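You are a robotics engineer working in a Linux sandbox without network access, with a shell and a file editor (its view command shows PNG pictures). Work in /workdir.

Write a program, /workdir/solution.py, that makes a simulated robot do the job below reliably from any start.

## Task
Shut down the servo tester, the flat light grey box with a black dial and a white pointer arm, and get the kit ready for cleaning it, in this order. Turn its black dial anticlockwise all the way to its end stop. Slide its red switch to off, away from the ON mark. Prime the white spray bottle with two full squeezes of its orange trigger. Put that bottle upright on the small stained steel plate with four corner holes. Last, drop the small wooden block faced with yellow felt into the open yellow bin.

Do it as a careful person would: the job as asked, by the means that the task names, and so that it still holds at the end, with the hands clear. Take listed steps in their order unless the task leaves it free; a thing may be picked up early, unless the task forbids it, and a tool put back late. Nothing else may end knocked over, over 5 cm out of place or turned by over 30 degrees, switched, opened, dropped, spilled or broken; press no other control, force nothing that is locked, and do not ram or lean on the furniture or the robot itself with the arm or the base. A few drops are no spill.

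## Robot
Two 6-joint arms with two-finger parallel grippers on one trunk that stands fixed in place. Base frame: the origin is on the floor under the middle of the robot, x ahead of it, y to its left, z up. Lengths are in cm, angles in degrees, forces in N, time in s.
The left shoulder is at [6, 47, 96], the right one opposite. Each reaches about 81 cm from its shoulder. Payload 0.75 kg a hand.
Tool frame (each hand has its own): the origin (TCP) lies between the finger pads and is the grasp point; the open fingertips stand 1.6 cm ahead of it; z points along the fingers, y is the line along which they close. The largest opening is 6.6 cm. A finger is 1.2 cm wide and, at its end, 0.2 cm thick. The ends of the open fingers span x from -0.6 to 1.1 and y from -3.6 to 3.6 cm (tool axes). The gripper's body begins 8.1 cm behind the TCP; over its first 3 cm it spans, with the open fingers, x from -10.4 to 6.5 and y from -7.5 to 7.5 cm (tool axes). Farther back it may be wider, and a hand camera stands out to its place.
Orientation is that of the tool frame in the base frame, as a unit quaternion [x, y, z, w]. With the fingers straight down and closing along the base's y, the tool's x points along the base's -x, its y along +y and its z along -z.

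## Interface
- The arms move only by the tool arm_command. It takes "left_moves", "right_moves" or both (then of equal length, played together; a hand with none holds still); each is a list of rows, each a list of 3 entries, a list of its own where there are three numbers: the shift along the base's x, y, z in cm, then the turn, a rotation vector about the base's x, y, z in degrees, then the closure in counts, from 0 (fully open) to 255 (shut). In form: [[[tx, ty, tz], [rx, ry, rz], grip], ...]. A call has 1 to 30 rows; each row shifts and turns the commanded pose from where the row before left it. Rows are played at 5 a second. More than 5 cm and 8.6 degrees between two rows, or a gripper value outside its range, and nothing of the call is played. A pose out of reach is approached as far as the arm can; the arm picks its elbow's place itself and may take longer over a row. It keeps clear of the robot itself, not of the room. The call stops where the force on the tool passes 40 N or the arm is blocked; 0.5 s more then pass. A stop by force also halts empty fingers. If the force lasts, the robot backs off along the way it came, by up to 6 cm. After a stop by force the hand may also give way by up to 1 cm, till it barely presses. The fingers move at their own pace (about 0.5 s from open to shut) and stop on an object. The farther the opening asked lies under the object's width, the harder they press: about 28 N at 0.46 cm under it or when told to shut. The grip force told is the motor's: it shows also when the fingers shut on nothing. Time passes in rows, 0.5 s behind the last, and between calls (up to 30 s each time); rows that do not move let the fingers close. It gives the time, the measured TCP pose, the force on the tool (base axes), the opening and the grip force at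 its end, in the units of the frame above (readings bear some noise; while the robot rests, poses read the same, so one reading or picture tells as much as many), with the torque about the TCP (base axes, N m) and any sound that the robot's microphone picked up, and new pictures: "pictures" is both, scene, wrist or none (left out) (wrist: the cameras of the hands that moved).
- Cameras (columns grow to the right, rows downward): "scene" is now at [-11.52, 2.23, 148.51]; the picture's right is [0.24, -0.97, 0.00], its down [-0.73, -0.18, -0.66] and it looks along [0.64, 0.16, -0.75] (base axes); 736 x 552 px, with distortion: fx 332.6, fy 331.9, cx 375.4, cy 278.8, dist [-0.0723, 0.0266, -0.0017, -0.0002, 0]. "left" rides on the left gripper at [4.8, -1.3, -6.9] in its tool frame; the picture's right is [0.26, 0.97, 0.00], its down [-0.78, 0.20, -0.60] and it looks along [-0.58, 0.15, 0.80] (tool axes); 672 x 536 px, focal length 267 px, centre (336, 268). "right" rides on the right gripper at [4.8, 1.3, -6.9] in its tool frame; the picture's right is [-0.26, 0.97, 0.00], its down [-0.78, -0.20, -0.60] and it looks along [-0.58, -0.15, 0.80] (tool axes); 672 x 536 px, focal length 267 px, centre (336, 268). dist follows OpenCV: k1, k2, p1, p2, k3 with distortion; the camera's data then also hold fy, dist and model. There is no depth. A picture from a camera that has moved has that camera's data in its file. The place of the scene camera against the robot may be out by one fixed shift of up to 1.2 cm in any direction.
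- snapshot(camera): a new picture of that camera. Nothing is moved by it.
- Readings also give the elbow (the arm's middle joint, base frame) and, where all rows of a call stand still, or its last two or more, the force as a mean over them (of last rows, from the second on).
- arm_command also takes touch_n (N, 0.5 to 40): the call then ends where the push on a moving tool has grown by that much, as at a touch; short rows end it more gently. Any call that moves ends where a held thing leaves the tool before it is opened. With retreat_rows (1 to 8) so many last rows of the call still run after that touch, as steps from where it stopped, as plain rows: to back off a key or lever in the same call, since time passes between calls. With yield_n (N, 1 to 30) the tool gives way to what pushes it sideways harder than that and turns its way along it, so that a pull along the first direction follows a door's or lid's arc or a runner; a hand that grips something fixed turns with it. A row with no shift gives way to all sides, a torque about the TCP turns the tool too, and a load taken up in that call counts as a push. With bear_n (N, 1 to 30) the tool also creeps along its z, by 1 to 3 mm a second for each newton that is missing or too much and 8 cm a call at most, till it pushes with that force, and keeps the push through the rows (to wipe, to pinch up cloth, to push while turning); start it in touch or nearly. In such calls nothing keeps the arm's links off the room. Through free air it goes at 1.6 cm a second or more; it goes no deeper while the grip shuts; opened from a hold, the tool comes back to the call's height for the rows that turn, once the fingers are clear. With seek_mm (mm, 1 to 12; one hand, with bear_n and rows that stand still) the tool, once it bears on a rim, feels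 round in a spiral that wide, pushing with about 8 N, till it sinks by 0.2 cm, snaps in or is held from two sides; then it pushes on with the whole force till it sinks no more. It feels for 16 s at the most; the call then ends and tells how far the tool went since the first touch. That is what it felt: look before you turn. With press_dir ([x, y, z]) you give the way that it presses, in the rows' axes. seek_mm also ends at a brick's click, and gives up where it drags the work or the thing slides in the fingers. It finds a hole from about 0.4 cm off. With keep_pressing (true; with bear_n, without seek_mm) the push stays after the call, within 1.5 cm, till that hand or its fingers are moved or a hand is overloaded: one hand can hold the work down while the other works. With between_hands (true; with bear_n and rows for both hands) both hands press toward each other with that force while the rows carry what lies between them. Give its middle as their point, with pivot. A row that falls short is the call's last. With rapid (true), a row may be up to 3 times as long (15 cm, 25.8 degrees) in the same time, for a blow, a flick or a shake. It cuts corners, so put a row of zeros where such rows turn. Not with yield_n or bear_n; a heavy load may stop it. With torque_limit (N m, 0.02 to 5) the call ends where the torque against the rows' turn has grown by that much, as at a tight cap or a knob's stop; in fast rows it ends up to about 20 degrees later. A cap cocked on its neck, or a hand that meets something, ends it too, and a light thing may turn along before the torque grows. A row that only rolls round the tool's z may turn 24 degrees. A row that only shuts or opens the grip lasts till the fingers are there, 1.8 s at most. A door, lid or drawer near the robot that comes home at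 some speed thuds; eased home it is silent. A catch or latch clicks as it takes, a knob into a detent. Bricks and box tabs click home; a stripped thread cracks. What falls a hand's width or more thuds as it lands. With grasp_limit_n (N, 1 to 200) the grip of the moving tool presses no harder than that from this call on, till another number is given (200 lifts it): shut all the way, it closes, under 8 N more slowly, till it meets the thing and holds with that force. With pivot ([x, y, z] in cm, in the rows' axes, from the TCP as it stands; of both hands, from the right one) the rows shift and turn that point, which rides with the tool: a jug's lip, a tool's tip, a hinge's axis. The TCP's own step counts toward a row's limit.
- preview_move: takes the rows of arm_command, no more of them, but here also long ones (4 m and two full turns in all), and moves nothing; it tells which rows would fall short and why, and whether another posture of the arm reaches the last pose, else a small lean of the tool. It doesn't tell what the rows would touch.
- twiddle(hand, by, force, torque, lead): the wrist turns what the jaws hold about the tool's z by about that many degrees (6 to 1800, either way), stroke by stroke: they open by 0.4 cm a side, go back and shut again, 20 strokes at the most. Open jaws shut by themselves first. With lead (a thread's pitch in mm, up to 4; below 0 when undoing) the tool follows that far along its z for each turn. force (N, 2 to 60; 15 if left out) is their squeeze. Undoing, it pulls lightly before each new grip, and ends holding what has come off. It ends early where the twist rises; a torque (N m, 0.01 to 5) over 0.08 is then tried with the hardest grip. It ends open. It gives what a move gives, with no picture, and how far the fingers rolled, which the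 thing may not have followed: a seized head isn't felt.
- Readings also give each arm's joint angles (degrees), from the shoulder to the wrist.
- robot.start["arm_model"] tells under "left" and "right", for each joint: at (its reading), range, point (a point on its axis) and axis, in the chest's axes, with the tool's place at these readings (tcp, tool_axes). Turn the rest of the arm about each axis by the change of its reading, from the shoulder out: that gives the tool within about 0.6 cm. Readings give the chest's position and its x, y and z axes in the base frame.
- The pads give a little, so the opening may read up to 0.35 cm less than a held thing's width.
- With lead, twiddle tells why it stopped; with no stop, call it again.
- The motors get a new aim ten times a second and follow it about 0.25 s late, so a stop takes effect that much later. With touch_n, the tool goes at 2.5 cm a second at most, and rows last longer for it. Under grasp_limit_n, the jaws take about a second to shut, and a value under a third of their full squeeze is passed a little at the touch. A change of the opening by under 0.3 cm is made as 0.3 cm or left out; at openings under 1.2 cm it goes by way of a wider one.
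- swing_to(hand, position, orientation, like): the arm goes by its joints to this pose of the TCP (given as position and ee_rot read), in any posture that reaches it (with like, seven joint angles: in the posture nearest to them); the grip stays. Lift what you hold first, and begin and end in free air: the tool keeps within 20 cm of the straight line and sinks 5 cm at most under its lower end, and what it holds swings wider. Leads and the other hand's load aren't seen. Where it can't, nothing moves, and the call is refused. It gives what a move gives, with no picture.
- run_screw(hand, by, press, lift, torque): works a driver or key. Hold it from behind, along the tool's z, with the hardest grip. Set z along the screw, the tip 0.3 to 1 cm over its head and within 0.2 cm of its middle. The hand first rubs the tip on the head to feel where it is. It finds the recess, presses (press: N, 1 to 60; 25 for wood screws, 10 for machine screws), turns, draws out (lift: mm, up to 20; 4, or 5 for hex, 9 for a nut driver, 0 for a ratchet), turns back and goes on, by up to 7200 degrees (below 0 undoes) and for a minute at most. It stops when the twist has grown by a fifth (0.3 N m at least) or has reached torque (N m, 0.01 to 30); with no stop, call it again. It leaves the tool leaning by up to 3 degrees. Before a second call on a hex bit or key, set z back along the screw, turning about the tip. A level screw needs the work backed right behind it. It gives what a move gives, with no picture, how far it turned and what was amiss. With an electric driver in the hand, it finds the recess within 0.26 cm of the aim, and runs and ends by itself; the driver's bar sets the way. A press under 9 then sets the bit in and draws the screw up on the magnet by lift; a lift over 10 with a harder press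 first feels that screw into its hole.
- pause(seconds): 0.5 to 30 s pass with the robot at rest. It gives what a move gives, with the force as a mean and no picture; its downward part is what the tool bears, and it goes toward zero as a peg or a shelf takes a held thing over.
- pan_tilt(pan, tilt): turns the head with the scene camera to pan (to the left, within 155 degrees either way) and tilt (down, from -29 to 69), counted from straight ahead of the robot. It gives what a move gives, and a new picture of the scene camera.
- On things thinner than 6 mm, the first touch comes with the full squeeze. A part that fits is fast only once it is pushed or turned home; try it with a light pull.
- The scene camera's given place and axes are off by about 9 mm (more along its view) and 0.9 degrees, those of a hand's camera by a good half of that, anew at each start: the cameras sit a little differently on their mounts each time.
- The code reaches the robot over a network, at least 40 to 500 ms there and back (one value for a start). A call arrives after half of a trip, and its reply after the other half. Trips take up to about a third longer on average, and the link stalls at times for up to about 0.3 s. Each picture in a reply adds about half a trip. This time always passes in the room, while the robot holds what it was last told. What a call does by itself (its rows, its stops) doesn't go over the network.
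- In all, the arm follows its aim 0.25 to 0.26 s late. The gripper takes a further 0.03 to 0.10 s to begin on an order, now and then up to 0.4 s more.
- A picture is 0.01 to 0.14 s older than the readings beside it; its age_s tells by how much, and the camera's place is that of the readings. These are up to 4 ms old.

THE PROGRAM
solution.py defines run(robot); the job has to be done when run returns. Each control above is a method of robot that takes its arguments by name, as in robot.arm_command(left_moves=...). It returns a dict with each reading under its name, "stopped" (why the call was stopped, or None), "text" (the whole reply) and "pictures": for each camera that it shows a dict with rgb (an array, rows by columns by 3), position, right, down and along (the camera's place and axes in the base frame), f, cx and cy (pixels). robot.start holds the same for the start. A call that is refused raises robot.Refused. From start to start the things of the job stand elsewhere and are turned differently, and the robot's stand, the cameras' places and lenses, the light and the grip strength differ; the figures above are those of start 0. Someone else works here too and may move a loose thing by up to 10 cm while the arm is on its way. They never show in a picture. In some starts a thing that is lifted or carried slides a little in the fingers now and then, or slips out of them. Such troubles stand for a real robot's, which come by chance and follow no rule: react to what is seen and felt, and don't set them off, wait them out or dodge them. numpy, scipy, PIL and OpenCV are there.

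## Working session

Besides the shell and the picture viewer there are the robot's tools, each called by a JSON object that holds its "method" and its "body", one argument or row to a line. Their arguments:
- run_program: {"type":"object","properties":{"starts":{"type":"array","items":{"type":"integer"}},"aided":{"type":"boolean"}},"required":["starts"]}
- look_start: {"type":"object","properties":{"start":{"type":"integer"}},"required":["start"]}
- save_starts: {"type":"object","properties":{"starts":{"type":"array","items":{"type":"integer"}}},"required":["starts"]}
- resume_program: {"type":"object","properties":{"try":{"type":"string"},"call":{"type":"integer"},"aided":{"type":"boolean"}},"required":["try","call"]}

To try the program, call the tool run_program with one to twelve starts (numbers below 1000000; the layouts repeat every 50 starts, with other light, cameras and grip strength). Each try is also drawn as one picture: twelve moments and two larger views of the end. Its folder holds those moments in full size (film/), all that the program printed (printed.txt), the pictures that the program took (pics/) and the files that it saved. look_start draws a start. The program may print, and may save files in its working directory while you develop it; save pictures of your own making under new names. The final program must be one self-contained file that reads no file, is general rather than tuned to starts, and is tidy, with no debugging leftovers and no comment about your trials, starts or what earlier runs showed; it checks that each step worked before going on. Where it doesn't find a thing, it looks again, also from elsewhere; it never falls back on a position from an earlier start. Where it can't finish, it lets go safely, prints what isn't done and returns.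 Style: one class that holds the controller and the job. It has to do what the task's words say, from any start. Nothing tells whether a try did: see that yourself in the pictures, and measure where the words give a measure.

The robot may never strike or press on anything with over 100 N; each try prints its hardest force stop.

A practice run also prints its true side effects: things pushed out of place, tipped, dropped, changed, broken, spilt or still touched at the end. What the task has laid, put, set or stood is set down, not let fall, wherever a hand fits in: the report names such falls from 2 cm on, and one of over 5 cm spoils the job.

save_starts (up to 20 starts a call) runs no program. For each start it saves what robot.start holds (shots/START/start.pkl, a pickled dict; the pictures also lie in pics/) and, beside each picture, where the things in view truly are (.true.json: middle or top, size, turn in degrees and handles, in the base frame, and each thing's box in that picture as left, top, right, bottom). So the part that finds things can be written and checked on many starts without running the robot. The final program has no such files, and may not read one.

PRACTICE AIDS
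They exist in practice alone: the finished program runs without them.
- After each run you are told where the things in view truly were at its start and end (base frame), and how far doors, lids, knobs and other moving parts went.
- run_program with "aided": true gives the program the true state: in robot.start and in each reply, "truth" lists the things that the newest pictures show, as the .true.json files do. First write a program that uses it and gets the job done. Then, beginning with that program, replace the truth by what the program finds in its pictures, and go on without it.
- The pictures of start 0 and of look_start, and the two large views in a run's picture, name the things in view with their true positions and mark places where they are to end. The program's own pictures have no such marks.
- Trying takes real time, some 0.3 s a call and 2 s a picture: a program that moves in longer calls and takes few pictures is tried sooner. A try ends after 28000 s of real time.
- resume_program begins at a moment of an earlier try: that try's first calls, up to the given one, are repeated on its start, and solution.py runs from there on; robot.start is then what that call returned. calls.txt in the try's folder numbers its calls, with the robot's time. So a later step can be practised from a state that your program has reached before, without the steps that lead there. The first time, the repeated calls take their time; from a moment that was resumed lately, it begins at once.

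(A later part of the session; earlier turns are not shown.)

```bash
cd /workdir && cat src/a_base.py
```

```text
"""Shut down the servo tester and get the cleaning kit ready.

Things are found by fitting the outlines of simple solid models to the pictures: first in the
scene picture, then more finely, again and again, with the camera of the hand that works on them.
Lengths are in cm, angles in degrees, poses are 4 x 4 matrices in the base frame.
"""
from contextlib import suppress
from itertools import islice, pairwise, product
from types import SimpleNamespace as Record

import cv2
import numpy as np
from numpy.linalg import inv, norm
from scipy.linalg import block_diag
from scipy.spatial import ConvexHull
from scipy.spatial.transform import Rotation

# ---------------------------------------------------------------- poses


def shift(x, y=0.0, z=0.0):
    pose = np.eye(4)
    pose[:3, 3] = x if np.ndim(x) else (x, y, z)
    return pose


def turn(axis, degrees):
    """Pose (or a stack of poses) turned about an axis."""
    i, j = {'x': (1, 2), 'y': (2, 0), 'z': (0, 1)}[axis]
    c, s = np.cos(np.radians(degrees)), np.sin(np.radians(degrees))
    pose = np.tile(np.eye(4), np.shape(degrees) + (1, 1))
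    pose[..., i, i], pose[..., i, j], pose[..., j, i], pose[..., j, j] = c, -s, s, c
    return pose


def twist(six):
    """Pose (or a stack of poses) from a shift and a rotation vector."""
    six = np.asarray(six, float)
    pose = np.tile(np.eye(4), six.shape[:-1] + (1, 1))
    pose[..., :3, :3] = Rotation.from_rotvec(np.radians(six[..., 3:])).as_matrix()
    pose[..., :3, 3] = six[..., :3]
    return pose


def step_between(a, b):
    """Shift and rotation vector, in base axes, that lead from pose a to pose b."""
    spin = Rotation.from_matrix(b[:3, :3] @ a[:3, :3].T).as_rotvec(degrees=True)
    return b[:3, 3] - a[:3, 3], spin


def between(a, b, share):
    """The pose (or poses) at that share of the straight way from a to b."""
    pose = twist(np.multiply.outer(share, np.concatenate(step_between(a, b))))
    pose[..., :3, :3] = pose[..., :3, :3] @ a[:3, :3]
    pose[..., :3, 3] += a[:3, 3]
    return pose


def straight(poses, pace):
    """Poses along straight lines through the given ones, at most pace cm or twice as many degrees apart."""
    path = [poses[0]]
    for a, b in pairwise(poses):
        move, spin = step_between(a, b)
        count = int(max(norm(move), norm(spin) / 2) / pace) + 1
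        path.extend(between(a, b, np.arange(1, count + 1) / count))


def apply(pose, points):
    return np.asarray(points) @ np.swapaxes(pose[..., :3, :3], -1, -2) + pose[..., None, :3, 3]


def bearing(vector):
    return np.degrees(np.arctan2(vector[..., 1], vector[..., 0]))


def wrap(degrees, period=360):
    return (degrees + period / 2) % period - period / 2


def tilt_of(pose):
    return np.degrees(np.arccos(np.clip(pose[2, 2], -1, 1)))


def tool_pose(position, heading, lean):
    """Fingers closing level, pointing down and raised by lean toward the heading."""
    return shift(position) @ turn('z', heading) @ turn('y', 180 - lean)


# ---------------------------------------------------------------- models

BENCH_Z = 90.0

# How a material differs from what lies round it (or from another one), as weights on log red, green and blue.
# Any other material shows by contrast of whatever kind.
CONTRAST = {'black': (-0.6, -0.6, -0.6), 'panel': (-6, 0, 6.5), 'red': (1.6, -1.6, 0),
            'orange': (1.6, 0, -1.6), 'yellow': (0, 2, -2.3), ('wood', 'felt'): (6, -6, 0)}

# Each material's colour against the bench's (brightness, red over green, green over blue), with its spread.
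COLOUR_AXES = np.array([[1 / 3, 1, 0], [1 / 3, -1, 1], [1 / 3, 0, -1]], np.float32)
COLOURS = {'bench': ((-0.1, 0, 0), (0.3, 0.04, 0.05)),
           'panel': ((0.05, -0.06, -0.06), (0.2, 0.04, 0.04)),
           'black': ((-1.2, -0.03, -0.08), (0.5, 0.1, 0.1)),
           'red': ((-0.65, 0.65, -0.1), (0.4, 0.25, 0.15)),
           'white': ((-0.2, -0.04, -0.03), (0.25, 0.04, 0.05)),
           'orange': ((-0.75, 0.4, 0.7), (0.45, 0.15, 0.3)),
           'steel': ((-0.32, -0.05, -0.08), (0.15, 0.04, 0.04)),
           'wood': ((-0.55, 0.19, 0.17), (0.25, 0.06, 0.08)),
           'felt': ((-0.8, 0.03, 0.32), (0.3, 0.06, 0.13)),
           'yellow': ((-0.8, 0.17, 1.05), (0.4, 0.1, 0.35))}


def solid(points, material):
    hull = ConvexHull(np.asarray(points, float))
    return Record(points=hull.points[hull.vertices], material=material, area=hull.area,
                  planes=np.unique(hull.equations.round(5), axis=0))


def slab(x, y, z, material, radius=0.0):
    """Box over the given ranges, its upright edges rounded by radius."""
    angles = np.radians(np.arange(11.25, 360, 22.5))
    ring = [[np.where(v > 0, high - radius, low + radius) + 1.02 * radius * v
             for v, (low, high) in ((np.cos(a), x), (np.sin(a), y))] for a in angles]
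    return solid([(*point, level) for point in ring for level in z], material)


def lathe(x, y, rings, material, power=2.0):
    """Upright round body; a ring is (z, radius) or (z, half length, half width)."""
    angles = np.radians(np.arange(0, 360, 15))
    c, s = (np.sign(v) * abs(v) ** (2 / power) for v in (np.cos(angles), np.sin(angles)))
    return solid(np.vstack([np.c_[x + r[1] * c, y + r[-1] * s, np.full(len(c), r[0])]
                            for r in rings]), material)


def prism(profile, half_width, material):
    return solid([(x, y, z) for x, z in profile for y in (-half_width, half_width)], material)


DIAL = np.array([-0.6, 3.9, 4.65])
SWITCH_ON = np.array([-2.4, 7.4, 4.32])
SWITCH_TRAVEL = 1.0


def tester_model(slid=0.0):
    x, y, z = SWITCH_ON - (slid, 0, 0)
    knob = [(DIAL[2] + 0.55 * np.sin(a), 1.2 * np.cos(a))
            for a in np.radians([-70, -40, -15, 15, 40, 70])]
    return [slab((-5, 5), (-8.5, 8.5), (0, 3.05), 'black', 0.3),
            slab((-4.95, 4.95), (-8.45, 8.45), (3, 3.2), 'panel', 0.3),
            slab((-4.58, -2.64), (-6.84, -0.77), (3.1, 3.33), 'black', 0.08),
            lathe(-3.5, 0.78, [(3.1, 0.88), (3.54, 0.88)], 'black'),
            slab((-4.18, -1.62), (6.68, 8.33), (3.1, 3.31), 'black', 0.15),
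            slab((-1.13, 0.74), (-5.68, -1.02), (3.1, 5.3), 'black'),
            lathe(*DIAL[:2], [(3.1, 0.52), (DIAL[2], 0.52)], 'black'),
            lathe(*DIAL[:2], knob, 'black'),
            slab((x - 0.57, x + 0.57), (y - 0.75, y + 0.75), (3.2, z), 'red', 0.15)]


def bottle_model():
    """Origin under the neck, x toward the nozzle."""
    body = [(0, 3.8, 2.25), (0.5, 4.16, 2.6), (7.92, 4.16, 2.6), (8.77, 3.93, 2.46), (13.79, 1.38, 1.47)]
    tail = [(-3.95, 18.59), (-3.44, 18.13), (-1.67, 19.24), (-2.31, 22.2), (-3.14, 21.47)]
    head = [(-1.67, 19.24), (0.99, 19.44), (4.34, 20.52), (4.34, 22.24), (4.17, 22.5), (-2.31, 22.2)]
    return [lathe(0, 0, body, 'white', 2.3),
            lathe(0, 0, [(12, 1.41), (16.36, 1.41)], 'white'),
            prism(tail, 1.08, 'white'),
            prism(head, 1.08, 'white'),
            lathe(0, 0, [(18, 1.0), (19.5, 1.0)], 'orange'),
            lathe(0, 0, [(16.36, 1.6), (18.13, 1.6)], 'orange'),
            slab((4.24, 5.76), (-0.7, 0.7), (20.85, 22.25), 'orange'),
            prism([(3.19, 20.3), (3.97, 20.3), (4.65, 17.68), (4.06, 17.68)], 0.58, 'orange'),
            prism([(3.94, 15.69), (4.35, 15.69), (4.65, 17.68), (4.06, 17.68)], 0.58, 'orange')]


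def plate_model():
    holes = [lathe(x, y, [(0.3, 0.38), (0.51, 0.38)], 'black') for x in (-5.9, 5.9) for y in (-3.5, 3.5)]
    return [slab((-7.35, 7.35), (-4.85, 4.85), (0, 0.5), 'steel', 1.2)] + holes


def block_model(roll=0):
    """Lying on its felt or, rolled about its length, on another side."""
    felt = slab((-3.42, 3.42), (-2.12, 2.12), (0, 2.2), 'felt', 0.1).points
    wood = np.vstack([slab((-3.5, 3.5), (-2.25, 2.25), (2.2, 3.4), 'wood', 0.35).points,
                      slab((-3.2, 3.2), (-1.95, 1.95), (3.6, 3.7), 'wood', 0.2).points])
    lie = shift(0, 0, 2.25 if roll % 180 else 1.85) @ turn('x', roll) @ shift(0, 0, -1.85)
    return [solid(apply(lie, felt), 'felt'), solid(apply(lie, wood), 'wood')]


def bin_model():
    return [solid(np.vstack([slab((-5.5, 5.5), (-3.4, 3.4), (0, 1), 'yellow', 1).points,
                             slab((-5.6, 5.6), (-3.6, 3.6), (4, 5.2), 'yellow', 1).points]), 'yellow')]


def finger_model(gap):
    """Both fingers in the tool frame; their roots only hide things."""
    sections = ((1.6, (-0.2, 0.77), (0.01, 0.16)), (-3.8, (-2.1, 1.83), (0.52, 2.58)))
    blades = [solid([(x, side * (gap / 2 + y), z) for z, xs, ys in sections for x in xs for y in ys],
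                    'finger') for side in (-1, 1)]
    roots = [slab((-2.2, 2), sorted(side * (gap / 2 + y) for y in (0.4, 4.2)), (-8, -3.3), None)
             for side in (-1, 1)]
    return blades + roots


# ---------------------------------------------------------------- pictures


def view_of(picture):
    pose = shift(np.array(picture['position'], float))
    axes = np.array([picture['right'], picture['down'], picture['along']]).T
    pose[:3, :3] = Rotation.from_matrix(axes).as_matrix()
    smooth = cv2.GaussianBlur(picture['rgb'].astype(np.float32), (0, 0), 0.7)
    hidden = np.ones(smooth.shape[:2], np.uint8)
    hidden[4:-4, 4:-4] = 0
    return Record(log=np.log(smooth + 15), hidden=hidden, pose=pose,
                  focus=np.array([picture['f'], picture.get('fy', picture['f'])]),
                  centre=np.array([picture['cx'], picture['cy']]),
                  dist=np.array(picture.get('dist', np.zeros(5)), float))


def project(view, points):
    """Pixels of points that are given in the camera's frame."""
    depth = np.maximum(points[..., 2], 0.5)
    x, y = points[..., 0] / depth, points[..., 1] / depth
    if view.dist.any():
        k1, k2, p1, p2, k3 = view.dist
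        r = np.minimum(x * x + y * y, 3)
        x, y = x * k + 2 * p1 * x * y + p2 * (r + 2 * x * x), y * k + p1 * (r + 2 * y * y) + 2 * p2 * x * y
    return np.stack([x, y], -1) * view.focus + view.centre


def sample(image, pixels):
    grid = np.atleast_2d(pixels[..., 0]).astype(np.float32), np.atleast_2d(pixels[..., 1]).astype(np.float32)
    values = cv2.remap(image, *grid, cv2.INTER_LINEAR, borderMode=cv2.BORDER_REPLICATE)
    return values.reshape(pixels.shape[:-1] + image.shape[2:])


def hide(view, parts, placed, rim):
    """Mark what the parts cover as not to be used; placed is their pose in the camera's frame."""
    for part in parts:
        hull = cv2.convexHull(project(view, apply(placed, part.points)).astype(np.int32))
        cv2.fillConvexPoly(view.hidden, hull, 1)
        cv2.polylines(view.hidden, [hull], True, 1, 2 * rim)


def first_hit(parts, eye, targets):
    """Number of the part that the ray from the eye through each target meets first, or -1."""
    depth = np.full((len(parts) + 1, len(targets)), 1e9)
    for i, part in enumerate(parts):
        slope = (targets - eye) @ part.planes[:, :3].T
        meet = -(part.planes[:, :3] @ eye + part.planes[:, 3]) / np.where(abs(slope) < 1e-9, 1e-9, slope)
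        near, far = np.where(slope < 0, meet, 0).max(1), np.where(slope >= 0, meet, np.inf).min(1)
        depth[i + 1] = np.where(near < far, near, np.inf)
    return depth.argmin(0) - 1


def outline(parts, view, placed, count):
    """Points on the model's visible edges, their outward directions in the picture and their contrasts."""
    edges = [np.zeros((1, 9))]
    for i, part in enumerate(parts):
        corners = apply(placed, part.points)
        if part.material and corners[:, 2].min() > 0.6:
            pixels = project(view, corners)
            a = cv2.convexHull(pixels.astype(np.float32), returnPoints=False).ravel()
            b = np.roll(a, -1)
            edges.append(np.c_[part.points[a], part.points[b], pixels[b] - pixels[a], np.full(len(a), i)])
    edges = np.vstack(edges)
    size = np.array(view.hidden.shape[::-1])
    lengths = norm(edges[:, 6:8], axis=1) + 1e-9
    ends = np.cumsum(lengths)
    along = np.arange(0.5, ends[-1], 1.5)
    k = np.searchsorted(ends, along)
    share = ((ends[k] - along) / lengths[k])[:, None]
    points = edges[k, :3] * share + edges[k, 3:6] * (1 - share)
    chosen = np.flatnonzero((abs(project(view, apply(placed, points)) - size / 2) < size / 2).all(1))
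    chosen = chosen[::len(chosen) // count + 1]
    k, points = k[chosen], points[chosen]
    normals = edges[k][:, [7, 6]] * [1, -1] / lengths[k, None]
    owner = edges[k, 8].astype(int)
    pixel = (np.c_[normals, np.zeros(len(k))] * apply(placed, points)[:, 2:] / view.focus[0]) @ placed[:3, :3]
    eye = inv(placed)[:3, 3]
    inside, outside = first_hit(parts, eye, points - 0.5 * pixel), first_hit(parts, eye, points + pixel)
    materials = np.array([part.material or '' for part in parts] + [''])
    keep = (inside == owner) & (outside < owner) & (materials[outside] != materials[owner])
    weights = np.array([[CONTRAST.get((inner, outer), CONTRAST.get(inner, (0, 0, 0))) for outer in materials]
                        for inner in materials], np.float32)
    return points[keep], normals[keep], weights[owner[keep], outside[keep]]


def edge_strength(step, weights):
    """How well the steps in log colour, inside minus outside, suit the contrasts: -1 to 1."""
    plain = 0.6 * abs(step).sum(-1) + 3 * abs(step[..., 0] - step[..., 2])
    return np.tanh(1.5 * np.where(weights.any(-1), (step * weights).sum(-1), plain))


def find_edges(view, pixels, normals, weights, reach):
    """Distance to the likeliest edge along each normal, and its strength."""
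    offsets = np.arange(-reach - 2, reach + 3.0)
    profile = sample(view.log, pixels[:, None] + offsets[:, None] * normals[:, None])
    response = edge_strength(0.1 * (profile[:, :-2] - profile[:, 2:]), weights[:, None])
    before, peak, after, offsets = response[:, :-2], response[:, 1:-1], response[:, 2:], offsets[2:-2]
    strength = np.where((peak >= before) & (peak > after), np.tanh(10 * peak.clip(0)), 0)
    best = np.arange(len(pixels)), (strength * np.exp(-(offsets / reach) ** 2)).argmax(1)
    bend = np.minimum((before - 2 * peak + after)[best], -1e-7)
    return offsets[best[1]] + np.clip(0.5 * (before - after)[best] / bend, -0.5, 0.5), strength[best]


def refine(parts, view, place, cov, state, reaches):
    """Pull the model's outline onto the picture's edges, against a prior of zero mean."""
    prior, nudges = inv(cov), 0.01 * np.eye(len(cov))
    for reach in reaches:
        points, normals, weights = outline(parts, view, place(state), 500)
        pixels = project(view, apply(place(state), points))
        seen = sample(view.hidden, pixels) == 0 if len(points) else np.zeros(0, bool)
        if seen.sum() < 15:
            return Record(state=state, cov=cov, score=0.0, seen=0.0)
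        points, normals, weights, pixels = points[seen], normals[seen], weights[seen], pixels[seen]
        miss, strength = find_edges(view, pixels, normals, weights, reach)
        slope = ((project(view, apply(place(state + nudges), points)) - pixels) * normals).sum(-1).T / 0.01
        change = np.zeros(len(cov))
        for scale in np.geomspace(reach, max(reach / 4, 0.7), 4):
            weight = 0.1 * strength ** 2 / (1 + ((miss - slope @ change) / scale) ** 2) ** 2
            information = slope.T @ (slope * weight[:, None]) + prior
            change = np.linalg.solve(information, slope.T @ (weight * miss) - prior @ state)
        state = state + change
    score = np.mean(strength * np.exp(-((miss - slope @ change) / 1.5) ** 2))
    return Record(state=state, cov=inv(information), score=score, seen=seen.mean())


def locate(parts, view, place, cov, rng, effort=8):
    """Fit the model to the picture.

    place maps states, expected to have zero mean and covariance cov, to poses in the camera's frame.
    Random states are tried in ever narrower swarms, and the best are refined.
    """
    size, root = len(cov), np.linalg.cholesky(cov)
    points, normals, weights = outline(parts, view, place(np.zeros(size)), 160)
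    if len(points) < 10:
        return Record(state=np.zeros(size), cov=cov, score=0.0, seen=0.0)
    states = np.zeros((effort, size))
    for scale in (1, 0.4, 0.15):
        swarm = states[:, None] + scale * rng.standard_normal((effort, 160, size)) @ root.T
        pixels = project(view, apply(place(swarm.reshape(-1, size)), points))
        blur = np.clip(0.25 * np.median(pixels[:160].std(0)), 1.5, 8)
        step = sample(view.log, pixels - blur * normals) - sample(view.log, pixels + blur * normals)
        merit = np.where(sample(view.hidden, pixels), 0.25, edge_strength(step, weights))
        merit = merit.mean(1).reshape(effort, -1)
        states = swarm[np.arange(effort), merit.argmax(1)]
    best = states[np.argsort(-merit.max(1))[:(effort + 2) // 3]]
    reaches = (6, 4, 3, 2, 2) if effort > 1 else (4, 3, 2)
    return max((refine(parts, view, place, cov, state, reaches) for state in best), key=lambda fit: fit.score)


def bench_grid(step):
    return np.array([(x, y, BENCH_Z) for x in np.arange(18, 85, step) for y in np.arange(-62, 62, step)])


def likeness(view):
    """For each material, a picture of how much each pixel looks like it: 0 to 1."""
    grid = bench_grid(2)
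    pixels = project(view, apply(inv(view.pose), grid[(abs(grid[:, :2] - (57, 0)) < (12, 45)).all(1)]))
    tones = sample(view.log, pixels[sample(view.hidden, pixels) == 0])
    bench = np.median(tones[tones.sum(1) >= np.median(tones.sum(1))], axis=0)
    colour = (view.log - bench) @ COLOUR_AXES
    return {name: np.where(view.hidden, 0.1, np.exp(-0.5 * (((colour - mean) / spread) ** 2).sum(-1)))
            .astype(np.float32) for name, (mean, spread) in COLOURS.items()}


def colour_merit(parts, view, maps, pose, shifts, rng, count=24):
    """How well the picture's colours suit the model at pose, moved by each of the shifts."""
    points = np.vstack([rng.dirichlet(np.full(len(part.points), 4 / len(part.points)), 3 * count) @ part.points
                        for part in parts])
    owner = np.repeat(np.arange(len(parts)), 3 * count)
    seen = first_hit(parts, (inv(pose) @ view.pose)[:3, 3], points) == owner
    materials = np.array([part.material for part in parts])[owner]
    areas = np.array([part.area for part in parts])[owner]
    merits, weights = [], []
    for material in np.unique(materials[seen]):
        group = seen & (materials == material)
        chosen = apply(pose, rng.choice(points[group], count, p=areas[group] / areas[group].sum()))
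        pixels = project(view, apply(inv(view.pose), chosen + shifts[:, None]))
        share = 1 - 0.8 * sample(view.hidden, pixels)
        merits.append(np.average(sample(maps[material], pixels), axis=1, weights=share))
        weights.append(areas[group].sum() ** 0.3)
    return np.exp(np.average(np.log(np.array(merits) + 0.05), axis=0, weights=weights))


def settle_on(parts, view, maps, pose, rng, effort):
    """Fit the model near pose, sliding and turning it on the level, and judge it by edges and colours."""
    def moved(state):
        spin = twist(state @ np.eye(6)[[0, 1, 5]])
        return shift(pose[:3, 3]) @ spin @ shift(-pose[:3, 3]) @ pose

    fit = locate(parts, view, lambda state: inv(view.pose) @ moved(state), np.diag([1.2, 1.2, 14]) ** 2,
                 rng, effort)
    fit.pose, fit.parts = moved(fit.state), parts
    colour = colour_merit(parts, view, maps, fit.pose, np.zeros((1, 3)), rng, 40 * effort)[0]
    fit.merit = fit.score * colour * min(1, fit.seen / 0.5)
    return fit


def search(parts, view, maps, rng):
    """The best fit of the model anywhere on the bench."""
    shifts = bench_grid(1.5) - (50, 0, BENCH_Z)
    poses = [shift(50, 0, BENCH_Z) @ turn('z', yaw) for yaw in range(0, 360, 20)]
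    merits = np.array([colour_merit(parts, view, maps, pose, shifts, rng) for pose in poses])
    fits, worst = [], 0.5 * merits.max()
    while len(fits) < 30 and merits.max() > worst:
        i, j = np.unravel_index(merits.argmax(), merits.shape)
        fits.append(settle_on(parts, view, maps, shift(shifts[j]) @ poses[i], rng, 1))
        near = norm(shifts - shifts[j], axis=1) < 3
        merits[:, near] *= 0.97
        merits[np.ix_(np.arange(i - 1, i + 2) % len(poses), near)] = 0
    fits.sort(key=lambda fit: -fit.merit)
    return max((settle_on(parts, view, maps, fit.pose, rng, 4) for fit in fits[:3]), key=lambda fit: fit.merit)


def dial_mark(view, placed):
    """Bearing of the dial's white mark on the tester, or None if it doesn't show."""
    angles, offsets = np.arange(-180, 180, 1.5), np.linspace(-0.24, 0.24, 13)
    stripes = np.array([(r, side, 0) for side in (-0.19, 0, 0.19) for r in np.linspace(0.05, 0.85, 9)])
    marks = np.array([apply(turn('z', angle), stripes) for angle in angles]).reshape(-1, 3)
    centres = np.array([(x, y, 0.55) for x, y in product(offsets, offsets)]) + DIAL
    pixels = project(view, apply(placed, centres[:, None] + marks))
    tone = sample(view.log, pixels).mean(-1).reshape(len(centres), len(angles), 3, -1)
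    ridge = (tone[:, :, 1] - np.maximum(tone[:, :, 0], tone[:, :, 2])).mean(-1).max(0)
    return angles[ridge.argmax()] if ridge.max() > 0.25 else None


def switch_travel(view, placed, rng):
    """How far the red switch stands from ON, or None if it doesn't show."""
    knob = tester_model(SWITCH_TRAVEL / 2)[-1:]
    fit = locate(knob, view, lambda state: placed @ twist(-state * np.eye(6)[0]), np.array([[0.25]]), rng, 2)
    return SWITCH_TRAVEL / 2 + fit.state[0] if fit.score * fit.seen > 0.2 else None


def bin_filled(view, placed, paleness):
    """Whether much of the bin's inside has less than that share of the yellow that its rim has."""
    inside = [(x, y, 3) for x in np.linspace(-4, 4, 17) for y in np.linspace(-2, 2, 9)]
    rim = [(x, y, 4.8) for x in np.linspace(-4.5, 4.5, 19) for y in (-3.2, 3.2)]
    yellow = []
    for points in (inside, rim):
        pixels = project(view, apply(placed, points))
        yellow.append((sample(view.log, pixels) @ COLOUR_AXES[:, 2])[sample(view.hidden, pixels) == 0])
    return min(map(len, yellow)) > 10 and np.mean(yellow[0] < paleness * np.median(yellow[1])) > 0.25
```

```bash
cd /workdir && cat src/b_arm.py; sed -n 1,330p src/c_job.py
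```

```text
# ---------------------------------------------------------------- arms

JOINT_LOW = np.array([-175, -104, 16, -175, -105, -175])
JOINT_HIGH = np.array([175, 70, 178, 175, 126, 175])
UPPER_ARM, FOREARM, HAND = np.array([6, 0, 30]), 30, 20
OPEN_GAP = 6.6
EASY_LIFT = 12


def shoulder(hand):
    return np.array([6, -47 * hand.side, 96])


def links(hand, joints):
    """Poses of the elbow and of the tool. Like the functions below, it also takes stacks."""
    swing, lift, bend, roll, pitch, spin = np.moveaxis(joints, -1, 0)
    s = hand.side
    elbow = shift(shoulder(hand)) @ turn('z', s * swing) @ turn('y', lift) @ shift(UPPER_ARM)
    wrist = elbow @ turn('y', bend - 90) @ shift(FOREARM) @ turn('x', s * roll) @ turn('y', pitch)
    return elbow, wrist @ turn('x', s * spin) @ shift(HAND) @ turn('y', 90)


def solve(hand, pose, flip):
    """Joint angles for a tool pose, with the wrist pitched to the side that flip (1 or -1) gives.

    A pose out of reach gives the stretched arm.
    """
    wrist = pose[..., :3, 3] - HAND * pose[..., :3, 2] - shoulder(hand)
    span, upper = norm(wrist, axis=-1), norm(UPPER_ARM)
    rise = np.degrees(np.arcsin(wrist[..., 2] / span))
    above, below = (np.degrees(np.arccos(np.clip((a * a + span * span - b * b) / (2 * a * span), -1, 1)))
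                    for a, b in ((upper, FOREARM), (FOREARM, upper)))
    lift = bearing(UPPER_ARM[::2]) - rise - above
    m = turn('y', rise - below) @ turn('z', -bearing(wrist)) @ pose @ turn('y', -90)
    pitch = flip * np.degrees(np.arccos(np.clip(m[..., 0, 0], -1, 1)))
    roll, spin = bearing(flip * m[..., [2, 1], 0] * [-1, 1]), bearing(flip * m[..., 0, [2, 1]])
    s = hand.side
    return np.stack([s * bearing(wrist), lift, 90 - rise + below - lift, s * roll, pitch, s * spin], -1)


def wrist_radius(joints):
    lift, slope = np.radians(joints[..., 1]), np.radians(joints[..., 1] + joints[..., 2])
    return UPPER_ARM[0] * np.cos(lift) + UPPER_ARM[2] * np.sin(lift) + FOREARM * np.sin(slope)


def joint_room(joints):
    """Degrees that are left to the nearest end of a joint, or to the stretched elbow."""
    return np.minimum(joints - JOINT_LOW, JOINT_HIGH - joints).min(-1)


def strain(joints):
    """How near the posture is to the end of a joint or of the reach, or to a singularity: 1 is too near."""
    return np.max([(30 - joint_room(joints)) / 23, (80 - joints[..., 2]) / 37, (30 - abs(joints[..., 4])) / 22,
                   (20 - wrist_radius(joints)) / 12], axis=0).clip(0)


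def smooth(postures):
    """Whether the joints can follow this path, with no leap and none at its end."""
    return abs(np.diff(postures, axis=0)).max() < 40 and joint_room(postures[1:]).min() > 1


def leads(joints, weight):
    """How far each joint's command must lie off it to turn it back and to turn it on, with a weight (N) in hand."""
    radius = wrist_radius(joints)
    load = weight * np.array([0, (radius + 17) / 220, 0.09, 0, 0, 0])
    sag = np.array([0, 0.032 * (radius - 7), 0.4, 0, 0, 0]) + load
    friction = np.array([0.17, 0.45 + 0.015 * radius, 0.42, 0.12, 0.2, 0.15]) + abs(load) / 4
    return -sag - friction, -sag + friction


def spare_shoulder(hand, path, flip):
    """The path, bent outward so that an upper arm that has come down far does not have to rise again.

    With a heavy load it would take a torque that is read as a force and stops the arm.
    """
    joints = solve(hand, path, flip)
    lowest = np.maximum.accumulate(joints[:, 1])
    spared = np.c_[joints[:, 0], np.where(lowest > EASY_LIFT, lowest, joints[:, 1]), joints[:, 2:]]
    wrist, elbow = path[:, :3, 3] - HAND * path[:, :3, 2], links(hand, spared)[0][:, :3, 3]
    level = np.sqrt((FOREARM ** 2 - (elbow - wrist)[:, 2] ** 2).clip(0))
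    outward = turn('z', hand.side * joints[:, 0])[:, :3, 0]
    bent = path.copy()
    bent[:, :3, 3] += outward * (level + ((elbow - wrist) * outward).sum(1))[:, None]
    return bent


# Balls (x, y, z, radius) in the tool frame that cover the gripper and, last, its open fingers.
GRIPPER_BALLS = np.array(
    [(x, y, -9.3, 1.9) for x in (-1.1, 1.1) for y in (-5.9, -3, 0, 3, 5.9)]
    + [(4.6, 0, -8.6, 2.3), (-5, 0, -11, 2.8), (-8, 0, -11, 2.8), (0, 0, -14, 4), (0, 0, -19, 4.2)]
    + [(0, side * y, z, r) for side in (-1, 1) for y, z, r in ((5, -5.5, 2.3), (4.4, -2.2, 1.6), (3.5, 0.7, 1))])
FINGER_BALLS = 6


def arm_balls(hand, joints):
    """Balls that cover forearm, gripper and fingers, in this order."""
    elbow, tool = links(hand, joints)
    forearm = np.linspace(elbow[..., :3, 3], tool[..., :3, 3] - HAND * tool[..., :3, 2], 6, endpoint=False, axis=-2)
    centres = np.concatenate([forearm, apply(tool, GRIPPER_BALLS[:, :3])], axis=-2)
    return np.insert(centres, 3, np.r_[np.full(6, 4), GRIPPER_BALLS[:, 3]], axis=-1)


def distance(balls, things):
    """Least distance between the balls (of each set, if they are stacked) and the things that are known."""
    least = np.full(balls.shape[:-1], np.inf)
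    for thing in things:
        if thing.pose is not None:
            local = apply(inv(thing.pose), balls[..., :3])
            for part in thing.parts:
                least = np.minimum(least, (local @ part.planes[:, :3].T + part.planes[:, 3]).max(-1))
    return (least - balls[..., 3]).min(-1)


def height(balls):
    """Least height of the balls above the bench."""
    return (balls[..., 2] - balls[..., 3]).min(-1) - BENCH_Z
# ---------------------------------------------------------------- the job

STANDOFF = 12
PARK = (28, 52, 119)
DIAL_STOP = 60
SWITCH_TOP = 4.0
PLATE_TOP, BIN_RIM = 0.5, 5.2
TRIGGER_OPEN, TRIGGER_SHUT, TRIGGER_TOP = 1.48, 0.8, 16.7
NECK_Z, BLOCK_GRIP_Z = 15.1, 2.7
WOOD_PALENESS, FELT_PALENESS = 0.36, 0.55
HOVER = 2.5
BOTTLE_WEIGHT = 7
ATTEMPTS = 20
AWKWARD = 4.5

# Covariances: of a thing found from afar, of the hand against its readings, and their growth in a move.
# The hand's error is mostly a turn about the wrist.
WRIST_LEVER = np.eye(6)
WRIST_LEVER[[0, 1], [4, 3]] = np.radians([HAND, -HAND])
THING_DOUBT = np.diag([1.9, 1.9, 0.2, 0.3, 0.3, 7]) ** 2
HAND_DOUBT = WRIST_LEVER @ np.diag([0.8, 0.8, 0.8, 2.8, 2.8, 3.2]) ** 2 @ WRIST_LEVER.T
GROWING_DOUBT = block_diag(np.diag([0.12, 0.12, 0.02, 0.1, 0.1, 1]) ** 2, HAND_DOUBT / 25)


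def grasp_at(point, heading, lean, depth, roll=0):
    """Tool pose that has the point in the middle of the pads, depth ahead of the TCP."""
    return tool_pose(point, heading, lean) @ turn('z', roll) @ shift(-0.28, 0, -depth)


def about(point, pose):
    return shift(point) @ pose @ shift(-np.asarray(point))


def raised(pose, way):
    return shift(0, 0, way) @ pose


def backed(pose, way):
    return pose @ shift(0, 0, -way)


def option(cost, grasp, *stations):
    """A way to work on a thing: the tool's pose on it, and the poses that this frame then passes."""
    return Record(cost=cost, grasp=grasp, stations=stations)


def required(plan):
    if not plan:
        raise RuntimeError('no hand gets at it')
    return plan


def new_thing(name, parts, sure):
    """sure is the merit from which a find is trusted; wariness grows when a look from near does not bear it out."""
    return Record(name=name, parts=parts, tumbled=[], sure=sure, pose=None, merit=0.0, trust=1.0, wariness=1.0)


def corners(thing, pose):
    """The corners of the thing at a pose (or at each of a stack), as balls of no size."""
    return np.insert(apply(pose, np.vstack([part.points for part in thing.parts])), 3, 0, axis=-1)


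class Job:
    """Controller of both arms and the steps of the job. A RuntimeError is a setback: the step starts anew."""

    def __init__(self, robot):
        self.robot = robot
        self.rng = np.random.default_rng(0)
        self.hands = [Record(name=name, side=side, opening=OPEN_GAP, lead=np.zeros(6), skew=np.eye(4),
                             open_pictures=[], load=None, weight=0, engaged=False, way_out=None)
                      for name, side in (('right', 1), ('left', -1))]
        self.read(robot.start)
        self.head = robot.start['head pan, tilt']
        for hand in self.hands:
            view = view_of(robot.start['pictures'][hand.name])
            hand.mount = hand.given_mount = inv(hand.pose) @ view.pose
            self.calibrate(hand, view)
        self.bottle = new_thing('bottle', bottle_model(), 0.18)
        self.block = new_thing('block', block_model(), 0.35)
        self.bin = new_thing('bin', bin_model(), 0.3)
        self.tester = new_thing('tester', tester_model(), 0.17)
        self.plate = new_thing('plate', plate_model(), 0.17)
        self.things = [self.bottle, self.block, self.bin, self.tester, self.plate]
        self.drift = np.zeros(3)
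        self.landmark = None
        self.doubt = None
        self.bench = None
        self.latest_plan = None
        self.failed_plans = []
        self.slides = self.squeezes = 0
        self.block_taken = False

    def run(self):
        steps = [('turn the dial to its stop', self.turn_dial),
                 ('slide the switch to off', self.switch_off),
                 ('prime the bottle', self.prime_bottle),
                 ('put the bottle on the plate', self.place_bottle),
                 ('drop the block into the bin', self.drop_block),
                 ('see that the bottle still stands on the plate', self.keep_bottle)]
        for number, (name, step) in enumerate(steps):
            if not self.attempt(name, step):
                print('Not done:', '; '.join(name for name, _ in steps[number:]))
                return
        print('All done.')

    def attempt(self, name, step):
        """Run a step until it reports that its result holds; the hands end clear in any case."""
        self.failed_plans = []
        for _ in range(ATTEMPTS):
            self.latest_plan = None
            try:
                self.withdraw()
                if step():
                    break
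            except (RuntimeError, self.robot.Refused) as setback:
                print(f'Setback ({name}): {setback}')
                if self.latest_plan:
                    self.failed_plans.append(self.latest_plan)
        else:
            step = None
        try:
            self.withdraw()
        except (RuntimeError, self.robot.Refused) as setback:
            print(f'Setback (withdrawing): {setback}')
        return step is not None

    # ------------------------------------------------------------ moving

    def read(self, reply):
        for hand in self.hands:
            hand.pose = shift(np.array(reply[hand.name + '_position']))
            hand.pose[:3, :3] = Rotation.from_quat(reply[hand.name + '_ee_rot']).as_matrix()
            hand.joints = np.delete(reply[hand.name + '_joint angles'], 2)
            hand.gap = reply[hand.name + '_finger_gap']

    def call(self, control, **arguments):
        reply = control(**arguments)
        self.read(reply)
        if reply['stopped']:
            raise RuntimeError(reply['stopped'])
        return reply

    def play(self, hand, aims, openings, **options):
        """Send the steps between the aims as rows; gives the text of the replies."""
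        rows = []
        for (a, b), opening in zip(pairwise(aims), openings):
            move, spin = step_between(a, b)
            count = int(max(norm(move) / 4.8, norm(spin) / 8.4)) + 1
            closure = int(np.clip(255 * (1 - opening / OPEN_GAP), 0, 255))
            rows += [[(move / count).tolist(), (spin / count).tolist(), closure]] * count
        return ' '.join(self.call(self.robot.arm_command, **{hand.name + '_moves': rows[i:i + 30]}, **options)['text']
                        for i in range(0, len(rows), 30))

    def grip(self, hand, opening, force=200):
        hand.opening = opening
        self.play(hand, [hand.pose] * 2, [opening], grasp_limit_n=force)

    def course(self, hand, goals, pace):
        """The postures that take the tool straight through the goals, as far as a heavy load allows."""
        flip = np.sign(hand.joints[4]) or 1
        path = straight([hand.pose] + [goal @ inv(hand.skew) for goal in goals], pace)
        return solve(hand, spare_shoulder(hand, path, flip) if hand.weight else path, flip)

    def move(self, hand, *goals, pace=2.0, openings=None, press=0):
        """Lead the tool through the goals, allowing for the joints' sag and friction; press is a downward force."""
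        postures = self.course(hand, goals, pace)
        if not smooth(postures):
            raise RuntimeError('the arm cannot follow this line')
        aims = [links(hand, postures[0] + hand.lead)[1]]
        for before, joints in pairwise(postures):
            low, high = leads(joints, hand.weight - press)
            hand.lead = np.clip(hand.lead + 12 * (joints - before), low, high)
            aims.append(links(hand, joints + hand.lead)[1])
        try:
            text = self.play(hand, aims, openings or [hand.opening] * len(aims))
        except RuntimeError:
            hand.lead = np.clip(0, *leads(hand.joints, hand.weight))
            raise
        hand.opening = openings[-1] if openings else hand.opening
        reached = solve(hand, hand.pose, np.sign(postures[-1, 4]))
        stuck = abs(reached - postures[0]) < 0.1
        hand.lead = np.clip(hand.lead + stuck * (postures[-1] - reached), low, high)
        return text

    def settle(self, hand, goal, tolerance=0.12):
        for _ in range(4):
            miss, spin = step_between(hand.pose @ hand.skew, goal)
            if norm(miss) < tolerance and norm(spin) < 1:
                return
            self.move(hand, goal)
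        if norm(step_between(hand.pose @ hand.skew, goal)[0]) > tolerance + 0.4:
            raise RuntimeError('the hand does not get to its place')

    def swing(self, hand, joints):
        pose = links(hand, joints)[1]
        self.call(self.robot.swing_to, hand=hand.name, position=pose[:3, 3].tolist(),
                  orientation=Rotation.from_matrix(pose[:3, :3]).as_quat().tolist(),
                  like=np.insert(joints, 2, 0).tolist())
        hand.lead = np.clip(joints - hand.joints, *leads(joints, 0))

    def free_way(self, hand, goal, least_spread):
        """Postures that lead to the goal, by a way round if the direct one comes too near anything."""
        def room(joints):
            balls = arm_balls(hand, joints)
            return np.min([distance(balls, self.things), height(balls) - 3, wrist_radius(joints) - 4,
                           joint_room(joints)], axis=0)

        start, shares = hand.joints, np.linspace(0, 1, 17)
        wanted = np.minimum(6, np.minimum(room(start) + 15 * shares, room(goal) + 15 * shares[::-1])) - 1
        best, best_lack = None, np.inf
        for spread in np.linspace(least_spread, 40, 300):
            via = (start + goal) / 2 + spread * (self.rng.standard_normal(6) - (0, 0.5, 0, 0, 0, 0))
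            postures = np.vstack([np.linspace(start, via, 9), np.linspace(via, goal, 9)[1:]])
            lack = (wanted - room(postures)).max()
            if lack < best_lack:
                best, best_lack = postures, lack
            if lack <= 0:
                break
        if best_lack > 2:
            raise RuntimeError('no free way')
        for number, joints in enumerate(best):
            far = abs(joints - hand.joints).max() > (8 if number == 8 and spread else 40)
            if number == 16 or far and abs(joints[4]) > 15:
                yield joints

    def travel(self, hand, goal):
        """Go through free air to a posture; if the robot refuses a way, another one is tried."""
        for least_spread in (0, 8, 15, 25):
            with suppress(self.robot.Refused):
                for joints in self.free_way(hand, goal, least_spread):
                    self.swing(hand, joints)
                return
        raise RuntimeError('the arm finds no way there')

    def park(self, hand):
        goal = solve(hand, tool_pose(np.multiply(PARK, (1, -hand.side, 1)), 0, 15), 1)
        if abs(goal - hand.joints).max() > 8:
            self.travel(hand, goal)

    def set_down(self, hand, goal):
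        """Lower what the hand holds to the goal, and on until it is borne."""
        load = hand.load
        for depth in (0.6, 1.2, 1.8):
            target = raised(goal, -depth) @ load.grasp
            self.move(hand, target, pace=0.5)
            if (hand.pose @ hand.skew)[2, 3] > target[2, 3] + 0.2:
                break
        self.release(hand, load.opening)
        load.thing.pose = hand.pose @ hand.skew @ inv(load.grasp)
        if load.thing is self.bottle:
            hand.way_out = raised(load.planned, -1.4), raised(load.planned, -1.7)

    def release(self, hand, opening):
        self.grip(hand, opening)
        hand.load, hand.weight = None, 0

    def put_back(self, hand):
        """Set what the hand holds down where it came from or, failing that, where it is."""
        load = hand.load
        origin, load.origin = load.origin, None
        if hand.gap < load.least:
            self.release(hand, load.opening)
            if load.thing is self.block:
                self.block.tumbled = [block_model(roll) for roll in (0, 90, 180)]
        elif origin is None:
            self.set_down(hand, raised(load.thing.pose, load.height - load.thing.pose[2, 3]))
        else:
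            self.set_down(hand, raised(self.bring(hand, raised(origin, HOVER)), -HOVER))

    def centre_on_bottle(self, hand, grasp):
        """Shift the tool to a place on the bottle, which is taken as upright about its neck; gives the way."""
        bottle, pose = self.bottle, hand.pose @ hand.skew
        seen = self.see_at_hand(hand, bottle, (0.5, 1, 0.6, 3, 4, 3))
        bottle.pose = shift(*(seen @ shift(0, 0, NECK_Z))[:2, 3], bottle.pose[2, 3]) @ turn('z', bearing(seen[:2, 0]))
        miss = (bottle.pose @ grasp - pose)[:3, 3]
        if norm(miss) > 0.45:
            self.move(hand, shift(miss) @ pose, pace=0.8)
        return norm(miss)

    def leave_bottle(self, hand):
        """Take the fingers off the bottle below its trigger. If it leans on one it is dragged, so it is watched."""
        (below, free), hand.way_out = hand.way_out, None
        self.centre_on_bottle(hand, below)
        self.grip(hand, OPEN_GAP)
        for lower in (0, 0.4, 0.8):
            for _ in range(4):
                if self.centre_on_bottle(hand, raised(free, -lower)) < 0.45:
                    break
            pose = hand.pose @ hand.skew
            self.move(hand, backed(pose, 2.2), pace=0.8)
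            seen = self.see_at_hand(hand, self.bottle, (0.5, 0.5, 1.5, 3, 4, 3))
            if norm(((seen - self.bottle.pose) @ shift(0, 0, NECK_Z))[:2, 3]) < 1.2:
                return
            self.move(hand, pose, pace=0.8)

    def back_out(self, hand):
        """Free the fingers from the work and draw them straight back, as far as the arm can."""
        if hand.way_out:
            self.leave_bottle(hand)
        pose, flip = hand.pose @ hand.skew, np.sign(hand.joints[4]) or 1
        for way in np.arange(STANDOFF, 2, -1.5):
            if smooth(solve(hand, straight([hand.pose, backed(hand.pose, way + 0.5)], 2), flip)):
                self.move(hand, backed(pose, 2), backed(pose, way))
                break
        hand.engaged = False

    def withdraw(self):
        """Let go safely of whatever is held and take both hands out of the way."""
        for hand in self.hands:
            if hand.load:
                self.put_back(hand)
            elif hand.engaged and hand.opening < hand.gap - 0.3:
                self.grip(hand, hand.gap + 1.5)
            if hand.engaged:
                self.back_out(hand)
            self.park(hand)

    # ------------------------------------------------------------ seeing

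    def picture(self, camera):
        return view_of(self.robot.snapshot(camera=camera)['pictures'][camera])

    def scene_view(self):
        view = self.picture('scene')
        view.pose = shift(self.drift) @ view.pose
        for hand in self.hands:
            balls = arm_balls(hand, hand.joints)
            centres = apply(inv(view.pose), balls[:, :3])
            for pixel, radius in zip(project(view, centres), (balls[:, 3] + 1) * view.focus[0] / centres[:, 2]):
                if radius > 0:
```

```bash
cd /workdir && sed -n 330,560p src/c_job.py
```

```text
                if radius > 0:
                    cv2.circle(view.hidden, pixel.astype(int).tolist(), int(radius), 1, -1)
        return view

    def calibrate(self, hand, view):
        """Learn how the camera truly sits on the hand from the open fingers' outline.

        In the mean of several pictures the fingers stay sharp while the background fades.
        """
        hand.open_pictures.append(view.log)
        mean, fits = Record(**vars(view) | {'log': np.mean(hand.open_pictures, axis=0)}), []
        for depth in (-1.3, -0.45, 0.45, 1.3):
            seed = hand.given_mount @ shift(0, 0, depth)
            fit = locate(finger_model(hand.gap), mean, lambda state: inv(seed @ twist(state)),
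                         np.diag([0.4, 0.4, 0.3, 0.5, 0.5, 0.5]) ** 2, self.rng)
            fits.append((fit.score, seed @ twist(fit.state)))
        hand.mount = max(fits, key=lambda fit: fit[0])[1]

    def hand_view(self, hand):
        """A picture of the hand's camera, placed by all that is known, with the fingers masked."""
        view = self.picture(hand.name)
        hand.pose = view.pose @ inv(hand.given_mount)
        if len(hand.open_pictures) < 6 and hand.gap > OPEN_GAP - 0.1:
            self.calibrate(hand, view)
        view.pose = hand.pose @ hand.skew @ hand.mount
        hide(view, finger_model(hand.gap), inv(hand.mount), 7)
        if hand.load:
            hide(view, hand.load.thing.parts, inv(hand.load.grasp @ hand.mount), 12)
        return view

    def views(self):
        """The scene from the head, then the bench from each hand in turn."""
        for pan, tilt in ((0, 45), (-20, 36)):
            if abs(np.subtract(self.head, (pan, tilt))).max() > 2:
                self.head = self.call(self.robot.pan_tilt, pan=pan, tilt=tilt)['head pan, tilt']
            yield self.scene_view()
        for (x, y, heading), hand in product(((34, 16, 15), (44, 30, 60)), self.hands):
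            self.travel(hand, solve(hand, tool_pose((x, -y * hand.side, 120), heading * hand.side, 20), 1))
            self.grip(hand, OPEN_GAP)
            view = self.hand_view(hand)
            self.park(hand)
            yield view

    def find(self, thing, view, maps):
        """Look for the thing where it last was and, if that leaves doubt, everywhere."""
        near, anywhere = [], []
        if thing.pose is not None:
            raise_by = PLATE_TOP * (thing is self.bottle and self.on_plate(4.5))
            standing = shift(*thing.pose[:2, 3], BENCH_Z + raise_by) @ turn('z', bearing(thing.pose[:2, 0]))
            near = [settle_on(thing.parts, view, maps, standing @ turn('z', change), self.rng, 4)
                    for change in ((0, -35, 35) if thing is self.bottle else [0])]
        if thing.trust == 1 or all(fit.merit < 1.2 * thing.sure for fit in near):
            anywhere = [search(parts, view, maps, self.rng) for parts in thing.tumbled or [thing.parts]]
        for fit in near:
            fit.merit *= thing.trust
        fit = max(near + anywhere, key=lambda fit: fit.merit)
        if fit.merit > max(thing.merit, 0.6 * thing.sure):
            thing.pose, thing.parts, thing.merit = fit.pose, fit.parts, fit.merit
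            hide(view, thing.parts, inv(view.pose) @ thing.pose, 1)
            if thing is self.plate and thing.trust == 1 and fit.seen < 0.7:
                # A half hidden plate fits in several ways.
                thing.merit = 0.7 * thing.sure

    def survey(self, *needed):
        """Find all things anew, looking from further places while a needed one is in doubt."""
        for thing in self.things:
            covered = thing is self.plate and self.on_plate(4.5)
            thing.trust, thing.merit = 1.0 if thing.merit < thing.sure else 2.5 if covered else 1.5, 0.0
        for number, view in enumerate(self.views()):
            maps = likeness(view)
            for thing in self.things:
                if thing.merit < thing.sure * thing.wariness:
                    self.find(thing, view, maps)
            if number == 0:
                self.bench = Record(view=view, likeness=maps['bench'])
                self.use_landmark()
            if all(thing.merit >= thing.sure * thing.wariness for thing in needed):
                break
        for thing in needed:
            if not thing.merit:
                raise RuntimeError(f'the {thing.name} is not to be seen')

    def use_landmark(self):
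        """Learn the scene camera's error from a thing that a hand has just seen from near."""
        if self.landmark and self.landmark.thing.merit:
            error = self.landmark.position - self.landmark.thing.pose[:3, 3]
            if norm(error) < 7:
                self.correct_scene(error)
        self.landmark = None

    def correct_scene(self, error, but=None):
        correction = shift(error[0], error[1])
        self.drift = self.drift + correction[:3, 3]
        self.bench.view.pose = correction @ self.bench.view.pose
        for thing in self.things:
            if thing is not but and thing.pose is not None:
                thing.pose = correction @ thing.pose

    def look(self, hand, thing, loose=None, least_score=0.24):
        """Fit the thing in the hand's picture, and with it the hand's skew against its readings.

        loose gives how far the thing may have been pushed since the last look; without it, the other
        things are put right along with this one. Gives the picture, truly placed.
        """
        view = self.hand_view(hand)
        if loose is not None:
            self.doubt[:6, :6] += np.diag(np.square(loose))

        def place(state):
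            camera = hand.pose @ hand.skew @ twist(state[..., 6:]) @ hand.mount
            return inv(camera) @ thing.pose @ twist(state[..., :6])

        fit = locate(thing.parts, view, place, self.doubt, self.rng, 18)
        if fit.score < 0.4:
            fit = max(fit, locate(thing.parts, view, place, self.doubt, self.rng, 36), key=lambda fit: fit.score)
        if fit.score < least_score or fit.seen < 0.07:
            thing.merit, thing.wariness = 0.0, min(1.25 * thing.wariness, 2)
            raise RuntimeError(f'the {thing.name} is not where it was')
        error = thing.pose[:3, :3] @ fit.state[:3]
        thing.pose, hand.skew = thing.pose @ twist(fit.state[:6]), hand.skew @ twist(fit.state[6:])
        if norm(error) > 3.5:
            self.landmark = Record(thing=thing, position=thing.pose[:3, 3])
            raise RuntimeError(f'the {thing.name} is {norm(error):.0f} cm from where it seemed to be')
        if loose is None:
            self.correct_scene(error, but=thing)
        self.doubt = fit.cov + GROWING_DOUBT
        view.pose = hand.pose @ hand.skew @ hand.mount
        return view

    def first_look(self, hand, thing):
        """Look at a thing that is known only from the scene picture."""
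        self.doubt = block_diag(THING_DOUBT * thing.wariness ** 2, HAND_DOUBT)
        self.look(hand, thing, least_score=max(0.24, 0.32 - 0.012 * len(self.failed_plans)))
        thing.wariness = 1.0

    def see_at_hand(self, hand, thing, loose):
        """The pose of a thing between the fingers, which may have given way by loose (tool axes)."""
        view, tool = self.picture(hand.name), hand.pose @ hand.skew
        hide(view, finger_model(hand.gap), inv(hand.mount), 7)
        held = inv(tool) @ thing.pose
        fit = locate(thing.parts, view, lambda state: inv(hand.mount) @ twist(state) @ held,
                     np.diag(loose) ** 2, self.rng, 24)
        return tool @ twist(fit.state) @ held if fit.score > 0.3 else thing.pose

    def look_at_load(self, hand):
        """See how the thing now lies between the fingers."""
        thing = hand.load.thing
        thing.pose = self.see_at_hand(hand, thing, (0.4, 0.15, 0.4, 1.5, 6, 1.5))
        hand.load.grasp = inv(thing.pose) @ hand.pose @ hand.skew

    # ------------------------------------------------------------ planning

    def clearance(self, hand, postures, thing):
        """Least distance of the arm to the bench and to all things but the one that it works on."""
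        balls = arm_balls(hand, postures)
        body, fingers = balls[..., :-FINGER_BALLS, :], balls[..., -FINGER_BALLS:, :]
        others = [other for other in self.things if other is not thing]
        tall = [other for other in others if other is self.bottle]
        return np.min([distance(body, others), distance(fingers, tall), height(body) + 1])

    def plan(self, thing, options):
        """The best of the options, with the hand and the first posture for it, or None if none is feasible."""
        options = list(options)
        if not options:
            return None
        keys = np.array([[thing.pose, *choice.stations] @ choice.grasp for choice in options])
        keys = np.concatenate([backed(keys[:, :1], STANDOFF), keys, backed(keys[:, -1:], 8)], axis=1)
        fingers = np.insert(apply(keys[:, 1], GRIPPER_BALLS[-FINGER_BALLS:, :3]), 3, GRIPPER_BALLS[-FINGER_BALLS:, 3], 2)
        beside = distance(fingers, [other for other in self.things if other not in (thing, self.plate)])
        costs = [choice.cost for choice in options] + 2 * (1.5 - beside).clip(0) ** 2
        plans, heavy = [], thing is self.bottle and bool(options[0].stations)
        for hand, flip in product(self.hands, (1, -1)):
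            postures = solve(hand, keys, flip)
            worst = strain(postures).max(1)
            first, last = postures[:, 1, 1], postures[:, -2, 1]
            rise = (first + np.maximum(1.5, first / 8 - 1) - last).clip(0) * (heavy & (first > EASY_LIFT - 2))
            again = sum(np.exp(-(norm(postures[:, 0] - failed.start, axis=1) / 40) ** 2)
                        for failed in self.failed_plans if failed.hand is hand)
            total = costs + worst ** 2 + worst ** 3 + worst ** 10 + rise ** 2 / 2 + 0.8 * again
            plans += [Record(cost=total[i], hand=hand, flip=flip, poses=keys[i], thing=thing, origin=thing.pose,
                             grasp=options[i].grasp, stations=options[i].stations, drift=self.drift)
                      for i in np.flatnonzero((worst < 1.15) & (rise < 3))]
        best = None
        for plan in sorted(plans, key=lambda plan: plan.cost):
            if best and plan.cost >= best.cost:
                break
            postures = solve(plan.hand, straight(plan.poses, 4), plan.flip)
            worst = strain(postures).max()
            if worst < 1.15 and smooth(postures):
                room = self.clearance(plan.hand, postures, thing)
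                plan.cost += 0.1 * max(0, 6 - room) ** 2 + 3 * max(0, 2.5 - room) + 20 * max(0, worst - 1)
                plan.start = postures[0]
                if room > 0.7 and not (best and plan.cost >= best.cost):
                    best = plan
        return best

    def suppose(self, thing, pose, planner):
        """What the planner gives with the thing at another pose."""
        true_pose, thing.pose = thing.pose, pose
        plan = planner()
        thing.pose = true_pose
        return plan

    def approach(self, plan, opening, stops=(7, 3.5)):
        """Bring the open fingers before the thing, steering by the hand's camera."""
        hand, thing, self.latest_plan = plan.hand, plan.thing, plan
        self.grip(hand, OPEN_GAP)
        self.travel(hand, plan.start)
        hand.skew = np.eye(4)
        self.first_look(hand, thing)
        hand.opening, hand.engaged = opening, True
        self.settle(hand, backed(thing.pose @ plan.grasp, STANDOFF - 1), 0.6)
        for way in stops:
            self.settle(hand, backed(thing.pose @ plan.grasp, way), 0.3)
            view = self.look(hand, thing)
        return view

    def close_in(self, plan):
        for way in (2.2, 0):
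            self.settle(plan.hand, backed(plan.thing.pose @ plan.grasp, way))

    def pinch(self, hand, force, least, most):
        self.grip(hand, 0, force)
        self.call(self.robot.pause, seconds=0.5)
        if not least < hand.gap < most:
            raise RuntimeError(f'the fingers shut to {hand.gap:.1f} cm, which is not what they should hold')
```

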